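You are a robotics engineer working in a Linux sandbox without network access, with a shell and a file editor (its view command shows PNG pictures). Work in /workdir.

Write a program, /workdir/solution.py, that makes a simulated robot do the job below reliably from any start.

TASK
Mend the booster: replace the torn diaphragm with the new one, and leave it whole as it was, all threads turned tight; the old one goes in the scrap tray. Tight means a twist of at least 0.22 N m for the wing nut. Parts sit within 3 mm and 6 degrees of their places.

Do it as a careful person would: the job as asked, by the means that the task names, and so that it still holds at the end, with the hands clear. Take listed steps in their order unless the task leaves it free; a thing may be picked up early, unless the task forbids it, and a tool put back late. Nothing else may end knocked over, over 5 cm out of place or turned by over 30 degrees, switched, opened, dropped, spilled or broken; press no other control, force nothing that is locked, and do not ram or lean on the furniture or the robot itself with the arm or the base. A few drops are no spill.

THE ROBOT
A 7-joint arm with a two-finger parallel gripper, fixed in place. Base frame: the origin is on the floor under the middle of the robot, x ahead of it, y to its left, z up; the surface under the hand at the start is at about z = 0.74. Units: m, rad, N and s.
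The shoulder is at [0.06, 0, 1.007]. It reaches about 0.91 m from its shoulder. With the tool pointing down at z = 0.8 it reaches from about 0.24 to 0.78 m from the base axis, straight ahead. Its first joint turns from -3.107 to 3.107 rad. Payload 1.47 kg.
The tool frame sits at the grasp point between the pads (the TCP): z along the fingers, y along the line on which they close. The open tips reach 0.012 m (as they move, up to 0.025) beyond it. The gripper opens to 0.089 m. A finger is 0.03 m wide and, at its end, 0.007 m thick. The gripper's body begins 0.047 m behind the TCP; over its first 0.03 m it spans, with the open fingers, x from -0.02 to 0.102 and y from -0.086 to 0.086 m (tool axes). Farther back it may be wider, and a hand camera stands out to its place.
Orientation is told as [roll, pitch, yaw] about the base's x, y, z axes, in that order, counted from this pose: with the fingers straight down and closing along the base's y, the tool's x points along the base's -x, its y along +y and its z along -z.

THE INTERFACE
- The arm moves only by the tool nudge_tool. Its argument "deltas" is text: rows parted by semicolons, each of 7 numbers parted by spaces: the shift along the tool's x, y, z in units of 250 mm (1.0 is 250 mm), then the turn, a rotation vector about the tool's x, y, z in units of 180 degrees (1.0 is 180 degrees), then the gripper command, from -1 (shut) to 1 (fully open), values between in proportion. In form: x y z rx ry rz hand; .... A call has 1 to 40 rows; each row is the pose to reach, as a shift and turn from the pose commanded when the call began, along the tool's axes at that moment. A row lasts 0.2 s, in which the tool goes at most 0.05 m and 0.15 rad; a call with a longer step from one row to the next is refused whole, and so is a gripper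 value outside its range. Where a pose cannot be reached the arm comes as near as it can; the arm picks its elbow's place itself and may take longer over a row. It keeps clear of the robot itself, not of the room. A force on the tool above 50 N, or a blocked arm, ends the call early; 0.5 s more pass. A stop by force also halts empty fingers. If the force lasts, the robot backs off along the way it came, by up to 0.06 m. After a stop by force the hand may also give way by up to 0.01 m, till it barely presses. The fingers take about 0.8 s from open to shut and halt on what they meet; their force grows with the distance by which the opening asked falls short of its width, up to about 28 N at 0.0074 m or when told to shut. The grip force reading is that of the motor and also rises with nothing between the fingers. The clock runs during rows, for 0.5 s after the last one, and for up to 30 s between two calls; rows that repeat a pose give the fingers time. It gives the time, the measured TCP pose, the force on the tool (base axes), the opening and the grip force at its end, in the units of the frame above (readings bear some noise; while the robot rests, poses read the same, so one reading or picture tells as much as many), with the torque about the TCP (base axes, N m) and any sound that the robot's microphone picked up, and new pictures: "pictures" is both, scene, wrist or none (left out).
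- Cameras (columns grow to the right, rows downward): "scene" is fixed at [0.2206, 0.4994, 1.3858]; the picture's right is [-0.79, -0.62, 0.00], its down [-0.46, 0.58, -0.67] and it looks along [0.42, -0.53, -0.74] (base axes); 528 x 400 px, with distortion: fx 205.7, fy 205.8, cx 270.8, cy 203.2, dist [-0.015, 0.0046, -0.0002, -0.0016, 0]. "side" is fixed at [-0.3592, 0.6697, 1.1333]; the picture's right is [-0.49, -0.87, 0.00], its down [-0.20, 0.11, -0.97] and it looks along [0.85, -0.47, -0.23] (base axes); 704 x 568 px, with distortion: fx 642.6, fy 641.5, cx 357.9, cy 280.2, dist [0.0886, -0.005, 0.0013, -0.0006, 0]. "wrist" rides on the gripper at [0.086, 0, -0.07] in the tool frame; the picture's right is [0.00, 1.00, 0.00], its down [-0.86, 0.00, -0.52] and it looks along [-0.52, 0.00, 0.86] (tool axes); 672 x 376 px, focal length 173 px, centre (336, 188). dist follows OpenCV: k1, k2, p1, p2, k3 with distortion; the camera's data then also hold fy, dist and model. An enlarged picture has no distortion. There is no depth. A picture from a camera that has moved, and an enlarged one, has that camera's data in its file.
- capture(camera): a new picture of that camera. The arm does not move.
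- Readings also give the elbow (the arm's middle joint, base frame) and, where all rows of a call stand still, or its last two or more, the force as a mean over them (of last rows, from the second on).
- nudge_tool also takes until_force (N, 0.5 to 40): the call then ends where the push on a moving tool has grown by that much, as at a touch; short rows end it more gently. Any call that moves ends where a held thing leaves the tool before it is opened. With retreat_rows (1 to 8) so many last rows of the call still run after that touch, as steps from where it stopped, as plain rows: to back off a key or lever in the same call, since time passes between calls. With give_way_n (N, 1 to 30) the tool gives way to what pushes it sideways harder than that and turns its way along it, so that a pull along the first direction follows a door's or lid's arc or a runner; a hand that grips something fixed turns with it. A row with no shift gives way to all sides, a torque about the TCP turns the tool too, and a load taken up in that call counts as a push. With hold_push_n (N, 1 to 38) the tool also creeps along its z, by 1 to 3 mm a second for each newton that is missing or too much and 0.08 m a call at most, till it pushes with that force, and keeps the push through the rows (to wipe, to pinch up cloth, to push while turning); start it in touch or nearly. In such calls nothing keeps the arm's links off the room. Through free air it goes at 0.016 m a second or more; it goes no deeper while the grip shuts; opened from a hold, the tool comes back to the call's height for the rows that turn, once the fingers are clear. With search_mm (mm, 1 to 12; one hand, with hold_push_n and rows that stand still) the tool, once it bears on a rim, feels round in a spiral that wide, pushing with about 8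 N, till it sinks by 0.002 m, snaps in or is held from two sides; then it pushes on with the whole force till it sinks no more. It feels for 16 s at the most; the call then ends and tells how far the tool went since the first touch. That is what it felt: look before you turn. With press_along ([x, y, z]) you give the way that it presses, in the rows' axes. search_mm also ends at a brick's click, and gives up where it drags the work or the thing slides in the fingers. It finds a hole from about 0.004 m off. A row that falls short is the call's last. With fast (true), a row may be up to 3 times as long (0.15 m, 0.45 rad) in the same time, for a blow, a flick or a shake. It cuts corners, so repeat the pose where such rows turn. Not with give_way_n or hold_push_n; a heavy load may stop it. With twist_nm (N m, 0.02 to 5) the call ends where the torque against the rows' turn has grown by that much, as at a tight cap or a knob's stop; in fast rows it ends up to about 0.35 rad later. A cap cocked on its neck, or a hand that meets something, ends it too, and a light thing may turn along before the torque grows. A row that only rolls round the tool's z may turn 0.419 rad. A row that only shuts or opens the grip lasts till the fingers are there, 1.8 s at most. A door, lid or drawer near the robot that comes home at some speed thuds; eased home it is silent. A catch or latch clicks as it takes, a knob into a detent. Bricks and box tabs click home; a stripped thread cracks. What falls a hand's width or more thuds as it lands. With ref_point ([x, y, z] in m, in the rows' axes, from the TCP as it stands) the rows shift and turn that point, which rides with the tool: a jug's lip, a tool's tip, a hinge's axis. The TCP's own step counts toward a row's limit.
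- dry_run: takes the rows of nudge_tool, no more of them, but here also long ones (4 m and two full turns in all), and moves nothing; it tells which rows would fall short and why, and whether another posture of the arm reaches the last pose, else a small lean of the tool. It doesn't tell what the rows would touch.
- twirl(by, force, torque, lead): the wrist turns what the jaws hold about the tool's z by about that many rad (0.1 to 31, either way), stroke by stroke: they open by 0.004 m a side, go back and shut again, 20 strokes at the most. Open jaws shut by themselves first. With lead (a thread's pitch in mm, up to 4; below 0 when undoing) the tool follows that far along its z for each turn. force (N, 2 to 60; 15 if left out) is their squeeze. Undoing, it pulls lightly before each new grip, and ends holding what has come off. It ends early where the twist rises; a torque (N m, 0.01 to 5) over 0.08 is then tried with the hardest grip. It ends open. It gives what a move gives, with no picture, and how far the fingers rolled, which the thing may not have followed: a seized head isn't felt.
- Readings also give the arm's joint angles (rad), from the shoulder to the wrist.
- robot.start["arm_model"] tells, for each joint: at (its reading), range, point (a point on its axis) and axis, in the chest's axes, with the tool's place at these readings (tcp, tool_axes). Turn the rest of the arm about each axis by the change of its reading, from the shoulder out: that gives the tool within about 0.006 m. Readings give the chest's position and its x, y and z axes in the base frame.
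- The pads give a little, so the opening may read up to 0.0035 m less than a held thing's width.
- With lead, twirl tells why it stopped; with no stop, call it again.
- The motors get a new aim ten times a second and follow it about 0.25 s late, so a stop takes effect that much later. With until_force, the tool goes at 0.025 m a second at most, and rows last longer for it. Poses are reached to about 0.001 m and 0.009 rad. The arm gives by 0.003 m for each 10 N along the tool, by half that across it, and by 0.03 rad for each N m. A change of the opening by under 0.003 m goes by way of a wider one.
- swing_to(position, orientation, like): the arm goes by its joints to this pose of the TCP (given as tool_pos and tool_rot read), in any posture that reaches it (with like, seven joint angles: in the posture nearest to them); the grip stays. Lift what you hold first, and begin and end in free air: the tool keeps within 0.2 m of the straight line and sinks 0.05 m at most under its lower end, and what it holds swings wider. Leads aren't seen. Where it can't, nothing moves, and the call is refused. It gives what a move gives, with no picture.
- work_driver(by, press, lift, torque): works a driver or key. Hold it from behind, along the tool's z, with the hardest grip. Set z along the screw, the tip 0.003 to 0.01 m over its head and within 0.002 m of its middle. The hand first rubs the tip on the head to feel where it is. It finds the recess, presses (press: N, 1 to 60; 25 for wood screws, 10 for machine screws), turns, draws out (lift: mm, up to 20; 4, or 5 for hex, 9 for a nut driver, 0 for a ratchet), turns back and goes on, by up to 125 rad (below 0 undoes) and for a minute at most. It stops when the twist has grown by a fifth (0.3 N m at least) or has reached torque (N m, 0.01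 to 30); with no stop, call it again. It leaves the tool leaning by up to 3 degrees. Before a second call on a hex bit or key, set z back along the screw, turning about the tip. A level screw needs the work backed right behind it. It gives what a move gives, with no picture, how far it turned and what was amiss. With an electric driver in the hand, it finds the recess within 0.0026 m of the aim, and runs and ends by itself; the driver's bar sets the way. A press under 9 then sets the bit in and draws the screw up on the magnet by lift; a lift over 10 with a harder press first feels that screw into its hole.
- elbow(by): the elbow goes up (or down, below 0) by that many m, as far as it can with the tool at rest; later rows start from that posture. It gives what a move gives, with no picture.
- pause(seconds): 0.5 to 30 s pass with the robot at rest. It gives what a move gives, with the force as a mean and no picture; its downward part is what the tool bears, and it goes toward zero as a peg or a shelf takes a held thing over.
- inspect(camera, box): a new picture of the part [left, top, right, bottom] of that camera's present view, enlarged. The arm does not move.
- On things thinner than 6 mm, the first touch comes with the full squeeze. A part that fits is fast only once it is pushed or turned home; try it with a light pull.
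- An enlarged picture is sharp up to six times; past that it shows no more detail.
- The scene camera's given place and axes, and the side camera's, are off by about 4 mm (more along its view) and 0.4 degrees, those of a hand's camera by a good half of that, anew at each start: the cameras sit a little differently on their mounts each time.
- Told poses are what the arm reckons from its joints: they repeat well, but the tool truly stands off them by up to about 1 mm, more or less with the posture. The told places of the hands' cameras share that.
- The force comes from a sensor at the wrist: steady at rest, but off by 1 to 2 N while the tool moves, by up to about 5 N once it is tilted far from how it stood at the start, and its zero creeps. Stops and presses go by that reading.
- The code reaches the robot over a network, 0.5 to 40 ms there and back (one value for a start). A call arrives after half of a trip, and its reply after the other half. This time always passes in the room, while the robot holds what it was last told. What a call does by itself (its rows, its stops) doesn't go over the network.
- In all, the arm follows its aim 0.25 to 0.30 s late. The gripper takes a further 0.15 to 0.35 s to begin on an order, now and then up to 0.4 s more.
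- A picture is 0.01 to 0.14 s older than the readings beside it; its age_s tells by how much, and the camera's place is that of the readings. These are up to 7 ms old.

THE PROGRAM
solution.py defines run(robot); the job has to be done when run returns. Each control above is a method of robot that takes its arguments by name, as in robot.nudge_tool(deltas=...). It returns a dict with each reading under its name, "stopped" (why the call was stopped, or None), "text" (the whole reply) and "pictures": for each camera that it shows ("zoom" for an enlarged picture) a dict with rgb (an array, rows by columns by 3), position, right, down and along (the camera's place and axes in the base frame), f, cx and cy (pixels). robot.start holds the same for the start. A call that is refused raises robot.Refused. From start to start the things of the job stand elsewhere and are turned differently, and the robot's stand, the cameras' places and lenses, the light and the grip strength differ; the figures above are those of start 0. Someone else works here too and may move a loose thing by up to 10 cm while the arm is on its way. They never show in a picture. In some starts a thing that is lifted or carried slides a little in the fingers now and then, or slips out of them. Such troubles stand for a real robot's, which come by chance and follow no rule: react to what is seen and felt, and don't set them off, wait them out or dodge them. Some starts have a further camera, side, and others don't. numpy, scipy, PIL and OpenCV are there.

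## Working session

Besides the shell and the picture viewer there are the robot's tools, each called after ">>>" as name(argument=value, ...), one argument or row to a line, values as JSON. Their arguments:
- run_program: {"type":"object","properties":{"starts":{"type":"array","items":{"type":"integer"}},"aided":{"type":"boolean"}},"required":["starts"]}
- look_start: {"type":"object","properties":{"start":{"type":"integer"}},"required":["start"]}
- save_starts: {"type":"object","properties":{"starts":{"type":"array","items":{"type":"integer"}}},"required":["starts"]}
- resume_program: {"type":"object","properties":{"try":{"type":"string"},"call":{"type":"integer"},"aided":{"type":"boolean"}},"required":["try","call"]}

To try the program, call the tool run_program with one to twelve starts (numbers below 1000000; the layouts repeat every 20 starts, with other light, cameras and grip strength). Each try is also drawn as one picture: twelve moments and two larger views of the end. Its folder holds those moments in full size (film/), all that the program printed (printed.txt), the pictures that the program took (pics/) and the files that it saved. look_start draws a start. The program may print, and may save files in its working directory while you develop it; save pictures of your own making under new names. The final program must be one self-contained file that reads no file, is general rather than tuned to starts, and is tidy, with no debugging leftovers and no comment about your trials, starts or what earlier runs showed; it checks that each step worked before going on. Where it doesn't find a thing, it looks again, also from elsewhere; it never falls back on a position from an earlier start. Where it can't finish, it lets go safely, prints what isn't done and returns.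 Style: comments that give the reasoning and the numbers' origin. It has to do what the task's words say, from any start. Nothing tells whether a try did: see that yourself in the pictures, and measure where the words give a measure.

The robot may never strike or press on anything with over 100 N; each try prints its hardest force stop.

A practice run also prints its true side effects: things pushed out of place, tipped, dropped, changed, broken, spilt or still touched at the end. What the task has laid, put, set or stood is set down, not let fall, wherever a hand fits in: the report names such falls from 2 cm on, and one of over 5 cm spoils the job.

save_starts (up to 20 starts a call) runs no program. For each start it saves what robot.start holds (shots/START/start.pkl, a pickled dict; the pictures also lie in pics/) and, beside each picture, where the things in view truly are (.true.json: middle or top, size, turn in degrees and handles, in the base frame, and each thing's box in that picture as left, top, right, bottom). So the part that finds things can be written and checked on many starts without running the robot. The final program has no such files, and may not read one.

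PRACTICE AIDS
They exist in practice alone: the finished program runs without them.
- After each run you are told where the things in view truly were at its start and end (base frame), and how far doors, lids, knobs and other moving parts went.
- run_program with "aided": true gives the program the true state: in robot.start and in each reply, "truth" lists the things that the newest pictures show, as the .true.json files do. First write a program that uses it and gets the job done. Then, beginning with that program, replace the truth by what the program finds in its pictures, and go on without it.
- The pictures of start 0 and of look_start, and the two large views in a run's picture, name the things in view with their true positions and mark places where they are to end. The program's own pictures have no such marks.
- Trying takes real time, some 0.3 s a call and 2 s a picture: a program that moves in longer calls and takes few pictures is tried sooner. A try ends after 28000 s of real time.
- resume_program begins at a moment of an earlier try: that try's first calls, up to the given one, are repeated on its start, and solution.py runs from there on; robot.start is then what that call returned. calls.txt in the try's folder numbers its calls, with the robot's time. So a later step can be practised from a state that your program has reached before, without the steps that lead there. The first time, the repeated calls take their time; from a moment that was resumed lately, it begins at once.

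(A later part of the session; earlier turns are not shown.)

```bash
cd /workdir; cat src/f_job.py
```

```text
# --------------------------------------------------------------------------------------
# The job.
# --------------------------------------------------------------------------------------

PITCH = 1.0 * MM         # of the studs' thread
THREAD_TOP = 152.1       # a nut slides down the stud's plain tip to this height (mm), and takes the thread there
NUT_ROOM = 46 * MM       # the opening at which the fingers turn past the wings, which span 36 mm
TIGHT = 0.33             # N m: the task's 0.22, 0.03 that even a running nut takes, and twice the readings' scatter
PAD = 15.5 * MM          # half a finger's width
LEANS = np.arange(-38, 81, 2) * DEG    # at -38 degrees the camera is 8 mm over the fingertips


class Job(Scene):

    # ---- taking things ----

    def best_grasp(self, thing):
        """The grasp with the most room and the least turning: the hand's pose in the thing's axes,
        the opening to come down with, and whether the thing can be put in place from that grasp."""
        arm, options = self.arm, []
        easy = self.handy_yaws(thing.pose[:3, 3])[0]
        plain = [(turn, 0, True) for turn in range(0, 180, 15 if thing in (self.old, self.new) else 180)]
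        for (turn, shift, proper), flip in itertools.product(plain + [(*g, False) for g in thing.askew], (0, 180)):
            grasp = thing.grasp((turn + flip) * DEG, shift * MM)
            hand = level(thing.pose) @ grasp
            if arm.reaches(hand):
                cost = abs(wrap(yaw_of(hand) - easy)) + 10 * (not proper)
                if thing is self.new:    # between the studs the palm has most room when it stands across their line
                    cost += 3 * abs(wrap(turn * DEG, 60 * DEG))
                options += [(cost + extra, grasp, thing.width + spare * MM, proper) for spare, extra in ((20, 0), (9, 1))]
        most, best = -MM, None
        for _, grasp, opening, proper in sorted(options, key=lambda option: option[0]):
            if most > (MM if thing.on_pump() or not proper else 6 * MM):
                break
            room = self.clearance(level(thing.pose) @ grasp, opening, thing)
            if room > most + MM:
                most, best = room, (grasp, opening, proper)
        if best is None:
            raise Trouble("the hand has no room to take the %s" % thing.name)
        return best

    def shut_on(self, thing):
        self.arm.set_grip(0)
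        if abs(self.arm.opening - thing.width) > 3 * MM:
            raise Trouble("the fingers missed the %s" % thing.name)

    def pick_up(self, thing):
        """Grip the upright thing and lift it clear; True if it can be put in place from that grip."""
        arm = self.arm
        grasp, opening, proper = self.best_grasp(thing)
        self.travel(self.aloft(level(thing.pose) @ grasp), opening)
        # A last look, from close by: it is the most exact, and someone may have moved the thing meanwhile.
        for _ in range(2):
            seen = thing.pose
            arm.settle(raised(level(seen) @ grasp, thing.shape.corners[:, 2].max() - thing.tips + 8 * MM))
            if not self.measure(thing, seen, [4 * MM, 4 * MM, 0, 0, 0, 6 * DEG]):
                raise Trouble("the %s is no longer where it was" % thing.name)
            if gap(seen, thing.pose) < 1.5 * MM:
                break
        if not arm.glide((level(thing.pose) @ grasp)[2, 3]):
            raise Trouble("the fingers met something beside the %s" % thing.name)
        self.shut_on(thing)
        if thing in self.nuts and thing.on_pump():
            self.unscrew(thing)
        self.lift(thing)
        self.in_hand[1, 3] = 0    # the jaws have centred the thing between them
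        return proper

    def lift(self, thing):
        arm = self.arm
        self.held, arm.load, self.in_hand = thing, arm.opening, inv(arm.pose) @ thing.pose
        if not arm.glide(self.free_height(thing), force=12):
            raise Trouble("the %s is caught" % thing.name)

    def take(self, thing):
        """Get a proper grip on the thing. If it has fallen over or lies in a tight corner, it is first set right."""
        for _ in range(6):
            self.find(thing)
            if not thing.fallen():
                if self.pick_up(thing):
                    return
                self.park(thing)
            elif self.pick_up_fallen(thing):
                self.turn_over(thing)
            elif abs(tilt_of(thing.pose) - np.pi / 2) < 20 * DEG and thing not in self.nuts:
                self.push_over(thing)
            else:
                break
        raise Trouble("the hand gets no proper grip on the %s" % thing.name)

    def free_height(self, thing):
        """How high the hand must go for the held thing to be off the studs, or just off the bench."""
        if gap(thing.pose, self.body.pose) < 0.05:
            return self.level_of(STUD_TOP + 8) + self.hang(self.arm.aim)
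        return self.arm.aim[2, 3] + 10 * MM

    def check_hold(self):
        """Measure how the held thing lies in the hand. It can slide along the pads and swivel between them."""
        thing, arm = self.held, self.arm
        view = self.close_view(thing.shape, arm.pose @ self.in_hand, 10 * MM)
        near = [(shape, T) for shape, T in self.blockers(thing) if gap(T, arm.pose) < 0.1]
        # The search runs in the hand's axes, about the middle of the pads' hold.
        pads = pose(z=4 * MM - tip_reach(thing.width))
        in_pads = inv(pads) @ self.in_hand
        shape = thing.shape.seen_from(in_pads)
        # A nut turns till its wings meet the pads; what is held by a round side turns freely.
        spin = (1 if thing is self.bar else 22 if thing in self.nuts else 18) * DEG
        T, support = view.locate(shape, arm.pose @ pads, [13 * MM, 0.8 * MM, 10 * MM, 0, 25 * DEG, spin], near, tries=8)
        if support < 0.3:
            raise Trouble("the %s lies oddly in the fingers" % thing.name)
        self.in_hand = inv(arm.pose) @ T @ in_pads

    # ---- putting things ----

    def release(self, spare=9 * MM):
        """Open a little, so as to push nothing aside, and go straight up."""
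        thing, arm = self.held, self.arm
        thing.pose = arm.pose @ self.in_hand
        self.held = None
        arm.set_grip(arm.load + spare)
        self.come_up()

    def set_down(self, target):
        """Lower the held thing onto a surface, and let go once that is felt."""
        arm = self.arm
        self.check_hold()
        hand = target @ inv(self.in_hand)
        # If the thing has slid up between the pads, the fingertips touch first.
        hand = raised(hand, max(0, target[2, 3] - hand_shape(round(arm.load / MM), False).lowest(hand)))
        self.travel(raised(hand, 25 * MM + max(0, self.level_of(12) - target[2, 3])))
        touched = arm.touch_down(hand[2, 3], beyond=12 * MM)
        if not touched or arm.pose[2, 3] > hand[2, 3] + 8 * MM:
            arm.move(self.aloft(arm.aim))
            return False
        self.release()
        return True

    def spots(self):
        """Points of the bench beside and before the pump, the nearest first."""
        spots = grid(span(0.32, 0.02), self.bench.ahead * np.arange(-0.04, 0.145, 0.02), [0])
        return apply(self.body.pose, sorted(spots, key=np.linalg.norm))

    def has_room(self, thing, T, room):
        """Whether the bench is bare round the thing at T; room is 1 for a comfortable margin."""
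        return (self.bench.depth_in(self.bench.bare, apply(T, thing.shape.points)).min() > 15 * MM * room
                and all(distance(thing.shape, T, t.shape, t.pose) > 30 * MM * room for t in self.standing()))

    def free_places(self, thing):
        """Bare places on the bench for the held thing: roomy ones first, and of those the nearest to the pump."""
        arm = self.arm
        for room, spot in itertools.product((1, 0.5, 0.2), self.spots()):
            for yaw in self.handy_yaws(spot):
                target = pose(*spot, yaw + self.yaw_in_hand())
                hand = target @ inv(self.in_hand)
                again = pose(*spot, yaw) @ thing.grasp()
                if (all(map(arm.reaches, (hand, self.aloft(hand), again))) and self.has_room(thing, target, room)
                        and all(self.clearance(T, thing.width + 20 * MM) > 12 * MM * room for T in (hand, again))):
                    yield target
                    break

    def yaw_in_hand(self):
        """Of the turns of the held thing that its plain grip allows, the one nearest to its present turn."""
        yaw = yaw_of(level(self.in_hand))
        return yaw if self.held in (self.old, self.new) else yaw - wrap(yaw, np.pi)

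    def park(self, thing):
        """Set the held thing down on the bench."""
        if tilt_of(self.in_hand) > 35 * DEG:
            return self.turn_over(thing)
        for target in itertools.islice(apart(self.free_places(thing)), 3):
            with contextlib.suppress(Short):
                self.travel(self.aloft(target @ inv(self.in_hand)))
                if self.set_down(target):
                    thing.pose = target
                    return
        raise Trouble("there is no free place for the %s" % thing.name)

    def take_off(self, thing):
        if thing not in self.nuts:
            self.bench.note(self.wide_view(), self.blockers())
        self.take(thing)
        self.park(thing)
        self.find(thing)

    def in_tray(self):
        inside = apply(inv(self.tray.pose), self.old.pose[:3, 3])
        return (np.abs(inside) < np.array([42, 27, 8]) * MM).all()

    def scrap(self, thing):
        """Lay the torn diaphragm in the tray, near its middle, the jaws closing the way that has most room."""
        arm = self.arm
        self.take(thing)
        self.find(self.tray)
        options = []
        for x, y, turn in grid((0, -15 * MM, 15 * MM), (0, -12 * MM, 12 * MM), np.arange(8) * np.pi / 4):
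            target = self.tray.pose @ pose(x, y, TRAY_FLOOR, turn + yaw_of(level(self.in_hand)))
            hand = target @ inv(self.in_hand)
            if arm.reaches(hand) and arm.reaches(self.aloft(hand)):
                options.append((np.hypot(x, y) + 0.01 * abs(arm.wrist_at(hand) - arm.wrist), target, hand))
        for _, target, hand in sorted(options, key=lambda option: option[0]):
            if self.clearance(hand, thing.width + 9 * MM) > 3 * MM:
                self.travel(self.aloft(hand))
                if self.set_down(target):
                    thing.pose = target
                    self.find(thing)
                    self.find(self.tray)
                    if self.in_tray():
                        return
                break
        raise Trouble("the torn diaphragm did not get into the tray")

    def seat_pose(self, thing):
        """The thing's place, turned, if its symmetry allows, as suits the hand that holds it."""
        arm = self.arm
        if thing in self.nuts:
            # Screwing starts with the wrist a quarter turn before its middle.
            return pose(*thing.seat[:3, 3], arm.bearing(thing.seat) - np.pi / 2 + yaw_of(level(self.in_hand)))
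        turns = np.arange(3) * thing.period if thing is self.new else [0]
        options = [thing.seat @ pose(yaw=turn) for turn in turns]
        return min(options, key=lambda T: abs(wrap(yaw_of(level(T @ inv(self.in_hand))) - yaw_of(thing.seat), np.pi))
                   + 5 * (not arm.reaches(T @ inv(self.in_hand))))

    def insert(self, thing, entry_mm, seat_mm):
        """Lower the held thing past the height where it must find its way in, down to where it comes to rest."""
        arm = self.arm

        def hand_for(height_mm):
            return at_height(self.seat_pose(thing), self.level_of(height_mm)) @ inv(self.in_hand)

        def take_aim(height_mm):
            """Aim, and aim again as long as a look shows that the thing has shifted in the fingers."""
            for _ in range(4):
                before = self.in_hand
                arm.settle(hand_for(height_mm))
                self.check_hold()
                if np.abs(apply(self.in_hand - before, thing.shape.corners))[:, :2].max() < 0.8 * MM:
                    break

        self.travel(self.aloft(hand_for(STUD_TOP + 8)))
        for attempt in range(4):
            self.check_hold()
            if self.clearance(hand_for(seat_mm), thing.width + 9 * MM) < -MM:
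                break
            if entry_mm < STUD_TOP - 20:
                arm.settle(hand_for(STUD_TOP + 8))
                if not arm.glide(hand_for(entry_mm + 8)[2, 3]):
                    break
            take_aim(entry_mm + 8)
            rest, entry = hand_for(seat_mm)[2, 3], hand_for(entry_mm)[2, 3]
            touched = arm.touch_down(entry, beyond=5 * MM)
            if not touched and seat_mm < entry_mm - 15:
                # With one hole on its stud and the other beside it the part tips, and soon it would jam.
                self.check_hold()
                if tilt_of(arm.pose @ self.in_hand) > 4 * DEG:
                    arm.glide(hand_for(STUD_TOP + 8)[2, 3], force=15)
                    continue
            touched = touched or arm.touch_down(rest)
            if touched and arm.pose[2, 3] > rest + 2.5 * MM:
                touched = arm.touch_down(arm.pose[2, 3] - 2 * MM, beyond=5 * MM) or arm.touch_down(rest)
            # A first miss may be due to a late slide, which a new look tells better than groping does.
            if touched and arm.pose[2, 3] > rest + 2.5 * MM and attempt:
                touched = arm.feel_in()
            if touched and arm.pose[2, 3] < rest + 2.5 * MM:
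                return
            arm.glide(hand_for(STUD_TOP + 8)[2, 3], force=15)
        raise Trouble("the %s did not go in" % thing.name)

    def put_on(self, thing):
        """Put the new diaphragm into its recess, or a part onto the studs."""
        self.take(thing)
        seat_mm = (thing.seat[2, 3] - self.level_of()) / MM
        self.insert(thing, seat_mm + 6.5 if thing is self.new else STUD_TOP, seat_mm)
        self.release()
        self.go_over(thing, thing.seat)
        if not (self.measure(thing, thing.pose, [3 * MM, 3 * MM, 3 * MM, 2 * DEG, 2 * DEG, 5 * DEG]) and thing.seated()):
            raise Trouble("the %s does not sit right" % thing.name)

    # ---- things that have fallen over ----
    # The hand grips such a thing while it leans one way, and sets it down while it leans the
    # other way. That turns it by some 107 degrees, and from there it tips onto its underside.

    def pinches(self, thing):
        """The grips on a fallen thing with the jaws closing level: the hand's pose, the width, and how far
        inside the pads' edges the handle lies."""
        T = thing.pose
        points, floor = apply(T, thing.shape.points), thing.shape.lowest(T)
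        for (point, axis), lean, x in itertools.product(thing.handles, np.linspace(0, LEANS[0], 4), span(10, 5) * MM):
            at, along = apply(T, np.multiply(point, MM)), T[:3, :3] @ axis
            yaws = yaw_of(T) + span(180, 15)[1:] * DEG if abs(along[2]) > 0.97 else np.arctan2(along[1], along[0]) + [0, np.pi]
            for yaw in yaws:
                # Leaning pads reach down with a corner only, which is to stay 1.5 mm off the bench.
                tips = pose(*at, yaw) @ leaning(lean) @ pose(x, 0, -7 * MM)
                tips = at_height(tips, max(tips[2, 3], floor + 1.5 * MM - PAD * np.sin(lean)))
                inside = apply(inv(tips), np.vstack([at, points]))
                depth = np.minimum(PAD - np.abs(inside[:, 0]), inside[:, 2])
                # The pads must cover the handle and meet it at opposite places, the same if they are 1.5 mm off.
                sure, maybe = inside[depth > 1.5 * MM], inside[depth > -1.5 * MM]
                if depth[0] > 2.5 * MM and np.ptp(maybe[:, 1]) < np.ptp(sure[:, 1]) + 1.5 * MM:
                    left, right = (sure[np.abs(sure[:, 1] - y) < 0.5 * MM].mean(0) for y in (sure[:, 1].min(), sure[:, 1].max()))
                    width = right[1] - left[1]
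                    if 8 * MM < width < 60 * MM and np.linalg.norm((right - left)[::2]) < 0.4 * width:
                        yield tips @ pose(0, (left[1] + right[1]) / 2, tip_reach(width)), width, depth[0]

    def best_lean(self, thing, in_hand, width):
        """The lean at which the hand sets the thing down most nearly upright, and the tilt that is then left."""
        up = np.c_[-np.sin(LEANS), 0 * LEANS, np.cos(LEANS)]
        low, hand = ((points @ up.T).min(0) for points in (apply(in_hand, thing.shape.corners),
                                                           hand_shape(round(width / MM), True).corners))
        tilts = np.where(low < hand + 2 * MM, np.arccos(np.clip(up @ in_hand[:3, 2], -1, 1)), np.pi)
        return LEANS[tilts.argmin()], tilts.min()

    def pick_up_fallen(self, thing):
        """Grip a fallen thing so that it can be turned far enough, leaning no more than that takes."""
        arm, options = self.arm, []
        for hand, width, depth in self.pinches(thing):
            if arm.reaches(hand) and arm.reaches(self.aloft(level(hand))):
                left = self.best_lean(thing, inv(hand) @ thing.pose, width)[1]
                cost = max(left, 30 * DEG) + 0.2 * tilt_of(hand) + 0.02 * abs(arm.wrist_at(hand)) - depth / MM * DEG
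                options.append((cost, hand, width))
        for _, hand, width in sorted(options, key=lambda option: option[0]):
            opening = width + 12 * MM
            if min(self.clearance(hand, opening, thing),
                   distance(hand_shape(round(opening / MM), True), hand, thing.shape, thing.pose)) > 2 * MM:
                break
        else:
            return False
        self.travel(self.aloft(level(hand)), opening)
        arm.move(self.aloft(hand))
        arm.settle(raised(hand, 30 * MM))
        if not arm.glide(hand[2, 3]):
            raise Trouble("the fingers met something beside the fallen %s" % thing.name)
        arm.set_grip(0)
        if arm.opening < 5 * MM:
            raise Trouble("the fingers missed the fallen %s" % thing.name)
        self.lift(thing)
        self.come_up()
        return True

    def turning_places(self, thing):
        """Poses at which the leaning hand has room to set the held thing down, and the thing to tip over."""
        arm, lean = self.arm, leaning(self.best_lean(thing, self.in_hand, self.arm.load)[0])
        height = -min(thing.shape.lowest(lean @ self.in_hand), hand_shape(round(arm.load / MM), True).lowest(lean) - 2.5 * MM)
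        for room, spot, yaw in itertools.product((1, 0.5, 0.2), self.spots(), span(180, 15)[1:] * DEG + yaw_of(self.body.pose)):
            hand = raised(pose(*spot, yaw) @ lean, height)
            # The wrist must not lean toward the shoulder, which would bring it low. It is to stay in front
            # of the pump, and short of the bench's ends, where the forearm meets nothing.
            x, y, _ = apply(inv(self.body.pose) @ hand, [0, 0, 0.3])
            if (self.bench.ahead * y > 0.11 and self.bench.covers(apply(self.body.pose, [[x, self.bench.ahead * 0.12, 0]]))[0]
                    and (apply(hand, [0, 0, arm.wrist_up]) - arm.shoulder) @ hand[:3, 2] > -0.03
                    and arm.reaches(hand) and arm.reaches(self.aloft(level(hand)))):
                lands = at_height(thing.shape.toppled(hand @ self.in_hand), spot[2])
                if (all(self.has_room(thing, T, room) for T in (lands, hand @ self.in_hand))
                        and all(self.clearance(T, OPEN) > 12 * MM * room for T in (hand, level(hand)))):
                    yield hand

    def turn_over(self, thing):
        """Set down a thing that was gripped as it fell, as nearly upright as the hand can lean."""
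        arm = self.arm
        for hand in itertools.islice(apart(self.turning_places(thing)), 3):
            with contextlib.suppress(Short):
                self.travel(self.aloft(level(hand)))
                arm.move(self.aloft(hand))
                arm.settle(raised(hand, 20 * MM))
                arm.touch_down(hand[2, 3], beyond=MM)
            if np.linalg.norm((arm.pose - hand)[:3, 3]) < 8 * MM:
                self.release(20 * MM)
                thing.pose = at_height(thing.shape.toppled(thing.pose), self.level_of())
                return
            self.come_up()
        raise Trouble("the hand has no room to turn the %s over" % thing.name)

    def push_over(self, thing):
        """Tip a thing that stands on its edge with the shut fingers, onto its underside if there is room."""
        arm, foot = self.arm, thing.shape.footing(thing.pose)
        height = apply(thing.pose, thing.shape.corners)[:, 2].max() - foot[2, 3]
        back = np.ptp(thing.shape.corners[:, 2]) / 2 + PAD + 5 * MM
        for way, turn in grid((0, np.pi), np.arange(4) * np.pi / 2):
            line = foot @ pose(z=0.7 * height + tip_reach(0), yaw=np.arctan2(*thing.pose[1::-1, 2]) + way)
            start, end = (line @ pose(x, yaw=turn) for x in (back, -0.2 * height))
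            if all(arm.reaches(T) and self.clearance(T, 0, thing) > 2 * MM for T in (start, end)):
                self.travel(self.aloft(start), 0.0)
                if arm.glide(start[2, 3]) and not arm.follow([end], pace=3 * MM, until_force=arm.TOUCH):
                    arm.aim = arm.pose
                self.come_up()
                return
        raise Trouble("the hand has no room to tip the %s over" % thing.name)

    # ---- the wing nuts ----

    def over_stud(self, nut, yaw):
        """The hand's pose for gripping a nut on its stud."""
        return pose(*nut.seat[:2, 3], nut.pose[2, 3], yaw) @ nut.grasp()

    def regrip(self, nut, way):
        """Let go, turn back past the wings to make room for a stroke that way (1: undoing), and grip the hub again."""
        arm = self.arm
        start = self.over_stud(nut, yaw_of(level(arm.aim)))
        rows = [(arm.aim, NUT_ROOM), (start, NUT_ROOM)]
        if way * arm.wrist_at(arm.aim) < -0.8:
            rows += arm.rolls(start, -way * np.pi, 0, NUT_ROOM)
        arm.load = None
        if not arm.send(rows + [rows[-1], (rows[-1][0], 0)]) or abs(arm.opening - nut.width) > 3 * MM:
            raise Trouble("the fingers missed the %s" % nut.name)

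    def turn_nut(self, nut, angle, rest=0, **options):
        """Turn the gripped nut (above 0: undoing) and follow its thread."""
        arm, before = self.arm, self.arm.aim
        rise = max(angle / (2 * np.pi) * PITCH, min(nut.seat[2, 3] - nut.pose[2, 3], 0))
        rows = arm.rolls(before, angle, rise, 0)
        arm.send(rows + rows[-1:] * rest, **options)
        turned = angle / 2 + wrap(yaw_of(inv(before) @ arm.aim) - angle / 2)
        nut.pose = raised(nut.pose @ pose(yaw=turned), rise * turned / angle)

    def stroke(self, nut, way, most=np.pi, **options):
        """Turn the nut that way till the wrist stands a quarter turn from its middle."""
        room = np.pi / 2 + way * self.arm.wrist_at(self.arm.aim)
        self.turn_nut(nut, way * np.clip(room, 0.01, most), **options)

    def holds_to_thread(self):
        """Pull lightly. The arm gives by 1 mm for 2 N, so a nut on its thread stays, and a free one comes along."""
        arm = self.arm
        start, z, force = arm.aim, arm.pose[2, 3], arm.force[2]
        arm.follow([raised(start, 4 * MM)], rest=2)
        holds = arm.pose[2, 3] < z + 2 * MM and arm.force[2] < force - 2.5
        arm.follow([start])
        return holds

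    def unscrew(self, nut):
        """Undo the gripped nut in half turns till it comes free."""
        arm = self.arm
        for _ in range(24):
            self.stroke(nut, 1)
            nut.pose = at_height(nut.pose, min(nut.pose[2, 3], self.level_of(THREAD_TOP)))
            start = arm.aim
            if nut.pose[2, 3] > self.level_of(THREAD_TOP - 0.6) and not self.holds_to_thread():
                # A nut may catch on the plain tip and stop the move, and come along all the same.
                arm.glide(start[2, 3] + 12 * MM, force=9)
                if arm.pose[2, 3] > start[2, 3] + 3 * MM:
                    nut.pose = level(arm.pose) @ inv(nut.grasp())
                    return
                arm.follow([start])
            self.regrip(nut, 1)
        raise Trouble("the %s does not come off" % nut.name)

    def screw_on(self, nut):
        """Set the nut on its stud and run it down to the bar by counted turns.

        The bar rests on the head's boss alone, so a nut that went on till it met resistance would tip it."""
        arm = self.arm
        self.take(nut)
        self.insert(nut, STUD_TOP, THREAD_TOP)
        # The first half turn is made about the stud, leaning on it, however the nut lies in the fingers.
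        axis, start = pose(*nut.seat[:2, 3]), raised(arm.aim, -1.5 * MM)
        arm.follow([axis @ pose(yaw=-k * np.pi / 23, z=-k * PITCH / 46) @ inv(axis) @ start for k in range(24)])
        nut.pose = pose(*nut.seat[:2, 3], self.level_of(THREAD_TOP) - PITCH / 2, yaw_of(level(arm.pose @ self.in_hand)))
        self.held, threaded = None, False
        for strokes in range(20):
            self.regrip(nut, -1)
            self.stroke(nut, -1, twist_nm=TIGHT)
            threaded = threaded or self.holds_to_thread()
            if not threaded and strokes == 2:
                raise Trouble("the %s did not take the thread" % nut.name)
            if not threaded:
                nut.pose = at_height(nut.pose, self.level_of(THREAD_TOP))
            if nut.pose[2, 3] < nut.seat[2, 3] + PITCH / 2:
                arm.set_grip(NUT_ROOM)
                arm.move(self.aloft(arm.aim))
                return
        raise Trouble("the %s binds before it is down" % nut.name)

    def tighten(self, nut):
        """Turn the nut in small steps till it bears the twist with the hand at rest."""
        arm = self.arm
        self.go_over(nut, nut.pose)
        if not self.measure(nut, nut.pose, [1.6 * MM, 1.6 * MM, 1.6 * MM, 0, 0, 45 * DEG]):
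            raise Trouble("the %s is not on its stud" % nut.name)
        hands = [self.over_stud(nut, yaw_of(nut.pose) + turn) for turn in (0, np.pi)]
        hand = min(hands, key=lambda T: abs(arm.wrist_at(T) + 0.6))
        self.travel(self.aloft(hand), NUT_ROOM)
        arm.settle(raised(hand, 26 * MM))
        if not arm.glide(hand[2, 3]):
            raise Trouble("the fingers met something beside the %s" % nut.name)
        zero = self.mean_twist()
        self.shut_on(nut)
        # The hub slips between the pads by 0.3 rad before the wings bear on them.
        self.turn_nut(nut, -0.2)
        for _ in range(150):
            # The twist grows by about 0.5 N m a radian, and by 4 against a nut that is tight already.
            self.turn_nut(nut, -0.08 if arm.twist - zero < TIGHT - 0.1 else -0.04, rest=2)
            if arm.twist - zero > TIGHT - 0.05 and self.mean_twist() - zero > TIGHT:
                arm.set_grip(NUT_ROOM)
                arm.move(self.aloft(arm.aim))
                return
            if arm.wrist_at(arm.aim) > arm.WRIST_ROOM - 0.2:
                self.regrip(nut, -1)
        raise Trouble("the %s does not get tight" % nut.name)

    def mean_twist(self):
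        """The mean of four readings; single ones scatter by 0.07 N m while the wings bear on the pads."""
        return np.mean([self.arm.twist] + [self.robot.pause(seconds=0.5)["wrist_torque"][2] for _ in range(3)])

    # ---- the whole ----

    def let_go(self):
        """After trouble: set down what is held, open the fingers and come clear."""
        arm = self.arm
        if self.held and arm.load:
            arm.glide(self.aloft(arm.aim)[2, 3], force=15)
            self.park(self.held)
        elif self.held:
            # The search for a fallen thing starts straight below the fingers.
            thing, self.held = self.held, None
            thing.pose = at_height(level(arm.pose @ self.in_hand), self.level_of())
            if thing.on_pump():
                thing.pose = at_height(thing.seat, self.level_of(THREAD_TOP)) if thing in self.nuts else thing.seat
        arm.set_grip(min(max(arm.opening + 9 * MM, 30 * MM), OPEN))
        if self.body.pose is not None:
            self.come_up()

    def stand_clear(self):
        place = self.body.pose[:3, 3] + [0, 0, 0.3]
        place[:2] += 0.25 * (self.arm.shoulder - place)[:2]
        self.travel(pose(*place, self.handy_yaws(place)[0]))

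    def steps(self):
        first, second = self.nuts
        return ([("look round", self.survey)]
                + [("take off the " + t.name, functools.partial(self.take_off, t))
                   for t in (first, second, self.bar, self.head, self.plate)]
                + [("put the torn diaphragm in the tray", functools.partial(self.scrap, self.old))]
                + [("put on the " + t.name, functools.partial(self.put_on, t))
                   for t in (self.new, self.plate, self.head, self.bar)]
                + [("screw on the " + t.name, functools.partial(self.screw_on, t)) for t in self.nuts]
                + [("tighten the " + t.name, functools.partial(self.tighten, t)) for t in (first, second, first)]
                + [("stand clear", self.stand_clear)])


def run(robot):
    job = Job(robot)
    todo, failures = job.steps(), 0
    while todo and failures < 5:
        name, action = todo[0]
        job.wary = failures > 0
        try:
            if failures:
                job.let_go()
            action()
            todo, failures = todo[1:], 0
        except (Trouble, robot.Refused) as why:
            print("Could not %s: %s" % (name, why))
            failures += 1
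    if todo:
        with contextlib.suppress(Trouble, robot.Refused):
            job.let_go()
        print("Not done: " + "; ".join(name for name, _ in todo))
    else:
        print("The booster is mended.")
```

```bash
cd /workdir; cat dev/ed.py; cat dev/debug.py; cat dev/drops.py; cat dev/tr.py; awk 'length>120{print FILENAME": "FNR": "length}' src/*.py
```

```text
import re
def sub(f,a,b):
    s=open(f).read(); assert s.count(a)==1,(f,a,s.count(a)); open(f,'w').write(s.replace(a,b))
def between(f,a,b,new):
    s=open(f).read(); assert s.count(a)==1,(f,a,s.count(a)); i=s.index(a); j=s.index(b,i+len(a)); open(f,'w').write(s[:i]+new+s[j:])
A,B,C,D,E,F=['/workdir/src/'+n for n in ('a_geometry.py','b_models.py','c_vision.py','d_arm.py','e_bench.py','f_job.py')]


# ======== development logging ========
import pickle, time, sys
np.set_printoptions(suppress=True, precision=2, linewidth=200)
_S = {'t': 0, 'n': 0, 'calls': 0, 'job': None, 'truth': None, 'depth': 0}
_print = print
_F = open('log.txt', 'w')
def _p(*a): _print('%6.1f c%-3d' % (_S['t'], _S['calls']) + '  ' * _S['depth'], *a, file=_F, flush=True)
def print(*a): _print(*a); _p('>>', *a)
def _rel(T):
    j = _S['job']
    if j is not None and j.body.pose is not None: T = inv(j.body.pose) @ T
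    return '(%.1f %.1f %.1f y%.1f t%.1f)' % (*T[:3, 3] * 1e3, yaw_of(level(T)) / DEG, tilt_of(T) / DEG)
_names = {id(v): k for k, v in list(globals().items()) if isinstance(v, Shape)}
_seen_from = Shape.seen_from
def _sf(self, T):
    m = _seen_from(self, T); m.base = (self, T); return m
Shape.seen_from = _sf
def _base(shape, T):
    if hasattr(shape, 'base'): return _names[id(shape.base[0])], T @ shape.base[1]
    return _names[id(shape)], T
_vinit = View.__init__
def _vi(self, picture, hand, opening, mount, white):
    _vinit(self, picture, hand, opening, mount, white); _S['n'] += 1; self.n = _S['n']
    cv2.imwrite('view%03d.jpg' % self.n, picture['rgb'][:, :, ::-1], [cv2.IMWRITE_JPEG_QUALITY, 97])
    _log.append(('view', self.n, dict(f=picture['f'], cx=picture['cx'], cy=picture['cy']), hand, opening, mount, white, _S['truth']))
View.__init__ = _vi
_log = []
_locate = View.locate
def _lo(self, shape, T, slack, blockers=(), **k):
    R, q = _locate(self, shape, T, slack, blockers, **k); name, U = _base(shape, R)
    _log.append(('locate', self.n, name, _base(shape, T)[1], U, q, slack, [(_names[id(s)], B) for s, B in blockers], self.camera))
    if self.f > 200 or q > 0.5: _p('  locate v%d %s %s q%.2f moved %s' % (self.n, name, _rel(U), q, unstep(inv(T) @ R) * ([1e3] * 3 + [1 / DEG] * 3)))
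    return R, q
View.locate = _lo
def _wrap(cls, name, after=None):
    f = getattr(cls, name)
    def g(self, *a, **k):
        tag = ' '.join(x.name if isinstance(x, Thing) else _rel(x) if getattr(x, 'shape', 0) == (4, 4) else '%.4f' % x if isinstance(x, float) else '' for x in a)
        if after is None: _p(name, tag)
        _S['depth'] += 1
        try: r = f(self, *a, **k)
        finally: _S['depth'] -= 1
        if after: _p(name, tag, '->', r if isinstance(r, (bool, np.bool_, float)) else '', after(self, r))
        return r
    setattr(cls, name, g)
def _side(a): return apply(inv(pose(*a.shoulder, a.bearing(a.pose))), a.elbow)[1]
def _st(a, r): return '%s F%s Tz%.2f w%.1f j7 %.2f el %.2f' % (_rel(a.pose), a.force.round(1), a.twist, a.opening * 1e3, a.wrist, _side(a))
_re = Arm.raise_elbow
def _re2(a):
    s, T = _side(a), a.pose; _re(a)
    if abs(s) > 0.09: _p('elbow %.2f -> %.2f' % (s, _side(a)), 'tool moved', unstep(inv(T) @ a.pose) * 1e3)
Arm.raise_elbow = _re2
for _n in 'take_off pick_up park scrap put_on screw_on tighten unscrew find pick_up_fallen turn_over push_over let_go insert stand_clear survey set_down'.split(): _wrap(Job, _n)
for _n in 'touch_down glide feel_in settle'.split(): _wrap(Arm, _n, _st)
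for _n in 'shut_on holds_to_thread turn_nut'.split(): _wrap(Job, _n, lambda j, r: _st(j.arm, r))
_wrap(Job, 'recognise', lambda j, r: _rel(r[0]) + ' q%.2f' % r[1])
_wrap(Job, 'mean_twist', lambda j, r: '')
_wrap(Job, 'check_hold', lambda j, r: str(unstep(j.in_hand) * ([1e3] * 3 + [1 / DEG] * 3)) + _tr(j.held))
_wrap(Job, 'calibrate', lambda j, r: 'pump %s mount %s' % (unstep(j.body.pose) * ([1e3] * 3 + [1 / DEG] * 3), unstep(inv(_S['mount0']) @ j.mount) * 1e3))
_wrap(Job, 'best_grasp', lambda j, r: str(unstep(r[0]) * ([1e3] * 3 + [1 / DEG] * 3)) + ' w%.0f %s' % (r[1] * 1e3, r[2]))
def _tr(thing):
    if not _S['truth']: return ''
    nm = {'new diaphragm': 'diaphragm'}.get(thing.name, 'wing nut' if 'nut' in thing.name else thing.name)
    return ' truth ' + ' '.join('%s y%s t%s' % (t.get('centre'), t['yaw'], t.get('tilt')) for t in _S['truth'] if t['name'] == nm)
class _Robot:
    def __init__(s, r): s.r = r; s.start = _S['start']; s.Refused = r.Refused
    def __getattr__(s, name):
        def call(**k):
            _S['calls'] += 1; rep = getattr(s.r, name)(**k); _S['t'] = rep.get('time', _S['t'])
            if rep.get('truth'): _S['truth'] = rep['truth']
            extra = [l for l in rep['text'].split('\n') if l.split(':')[0] not in ('time', 'tool_pos', 'tool_rot', 'force', 'mean force', 'wrist_torque', 'opening', 'finger_force', 'joint angles', 'elbow', 'chest position', 'chest axes', "joints allow a turn about the tool's z of")]
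            extra = [l for l in extra if "row's line" not in l and 'stops so far' not in l and name == 'nudge_tool']
            if extra: _p('  !!', extra)
            return rep
        return call
_jinit = Scene.__init__
def _ji(self, robot):
    _jinit(self, robot); _S['job'] = self; _S['mount0'] = self.mount
Scene.__init__ = _ji
def _state(j):
    return dict(calls=_S['calls'], n=_S['n'], start={k: v for k, v in _S['start'].items() if k not in ('pictures', 'truth')},
        picture={k: v for k, v in j.picture.items() if k != 'rgb'},
        job={k: getattr(j, k) for k in ('mount', 'white')}, arm={k: v for k, v in j.arm.__dict__.items() if k != 'robot'},
        things=[{k: v for k, v in t.__dict__.items() if k not in ('shape', 'look', 'lies', 'handles')} for t in j.things],
        bench=None if j.bench is None else {k: getattr(j.bench, k).astype('f2' if k in ('looks', 'oddness') else bool) for k in ('bare', 'taken', 'top', 'looks', 'oddness')})
_steps = Job.steps
def _st2(self):
    def wrapped(i, f):
        def g():
            if i not in _S.setdefault('dumped', set()) and not self.held:
                _S['dumped'].add(i); pickle.dump(_state(self), open('state%02d.pkl' % i, 'wb')); _p('== step', i)
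            return f()
        return g
    return [(n, wrapped(i, f)) for i, (n, f) in enumerate(_steps(self))][_S.get('first', 0):]
Job.steps = _st2
_run = run
def run(robot):
    t0 = time.process_time(); _S.setdefault('start', robot.start)
    try: _run(_Robot(robot))
    finally:
        j = _S['job']; pickle.dump(_log, open('log.pkl', 'wb')); print('cpu %.0f' % (time.process_time() - t0))
        if j.bench: cv2.imwrite('bench.png', j.bench.as_image(j.bench.bare)[::-1] * 255 + j.bench.as_image(j.bench.taken)[::-1] * 100)

# practice: let parts fall on purpose, then recover them
_rng = None
def _drop(j, thing, mode):
    a = j.arm; a_wary = j.wary
    _p('#### DROP', thing.name, mode)
    if mode == 'real':
        j.take(thing)
        share = _rng.uniform(0, 0.8)
        T = a.aim.copy(); T[:2, 3] = share * T[:2, 3] + (1 - share) * j.body.pose[:2, 3] + _rng.normal(size=2) * 0.004
        j.travel(j.aloft(T))
    else:
        j.find(thing)
        if thing is j.bar:
            j.take(thing); j.come_up()
            hand = next(iter(j.free_places(thing))) @ inv(j.in_hand)
            j.travel(j.aloft(hand)); a.move(raised(hand, 0.022) @ step([0, 0, 0, 50 * DEG * _rng.choice([-1, 1]), 0, 0]))
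        else:
            opts = [o for o in j.pinches(thing) if tilt_of(o[0]) > (30 if mode == 'flip' else 0) * DEG and a.reaches(o[0]) and a.reaches(j.aloft(level(o[0])))]
            _rng.shuffle(opts)
            _pin, _bl = j.pinches, j.best_lean
            j.pinches = lambda t: opts; j.best_lean = lambda *k: (0, _rng.uniform(1, 3))
            try: ok = j.pick_up_fallen(thing)
            finally: del j.pinches, j.best_lean
            if not ok: j.take(thing); j.come_up()
            j.best_lean = lambda *k: (76 * DEG, 0)
            try: hand = next(j.turning_places(thing))
            finally: del j.best_lean
            hand = raised(hand, _rng.uniform(0.0, 0.03))
            j.travel(j.aloft(level(hand))); a.move(j.aloft(hand)); a.move(hand)
    a.load = None; a.send([(a.aim, OPEN)] * 3)
    raise Trouble('practice drop')
_steps4 = Job.steps
def _st4(self):
    global _rng
    _rng = np.random.default_rng(int(self.arm.shoulder[0] * 1e6) + int(abs(self.arm.pose[1, 3]) * 1e6) + SEED)
    out = _steps4(self)[:max(0, 7 - _S.get('first', 0))]
    for name, mode in PLAN:
        thing = self.nuts[int(name[-1])] if 'nut' in name else getattr(self, name)
        def trial(thing=thing, mode=mode, once=[]):
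            if thing.name in _S.setdefault('lost', set()): return
            once.append(1)
            if len(once) == 1: _drop(self, thing, mode)
            if len(once) == 4: _S['lost'].add(thing.name); print('FAILED', thing.name, mode); return
            self.wary = True
            self.take(thing); self.park(thing); self.wary = False; self.find(thing); _p('#### OK', thing.name, _tr(thing))
        out.append(('practise %s %s' % (name, mode), functools.partial(trial, once=[])))
    return out
Job.steps = _st4
# tr.py RUN : changes of the true poses between pictures
exec(open('/workdir/dev/lg.py').read())
g=Log(sys.argv[1]); last={}
for n,e in g.v.items():
    seen={}
    for t in e[7] or []:
        k=t['name']; seen[k]=seen.get(k,0)+1; k+=str(seen[k]) if 'nut' in k else ''
        if 'centre' not in t: continue
        s=(t['centre'],t['yaw'],t.get('tilt'))
        if k in last and (np.abs(np.array(last[k][0])-s[0]).max()>0.0015 or abs(wrap(last[k][1]-s[1],360))>2 or abs((last[k][2] or 0)-(s[2] or 0))>1): print('v%d'%n,k,s)
        last[k]=s
src/e_bench.py: 132: 124
src/e_bench.py: 230: 123
src/e_bench.py: 377: 121
src/e_bench.py: 460: 124
src/f_job.py: 30: 122
src/f_job.py: 275: 121
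src/f_job.py: 289: 127
src/f_job.py: 299: 129
src/f_job.py: 342: 126
src/f_job.py: 343: 128
src/f_job.py: 348: 126
```

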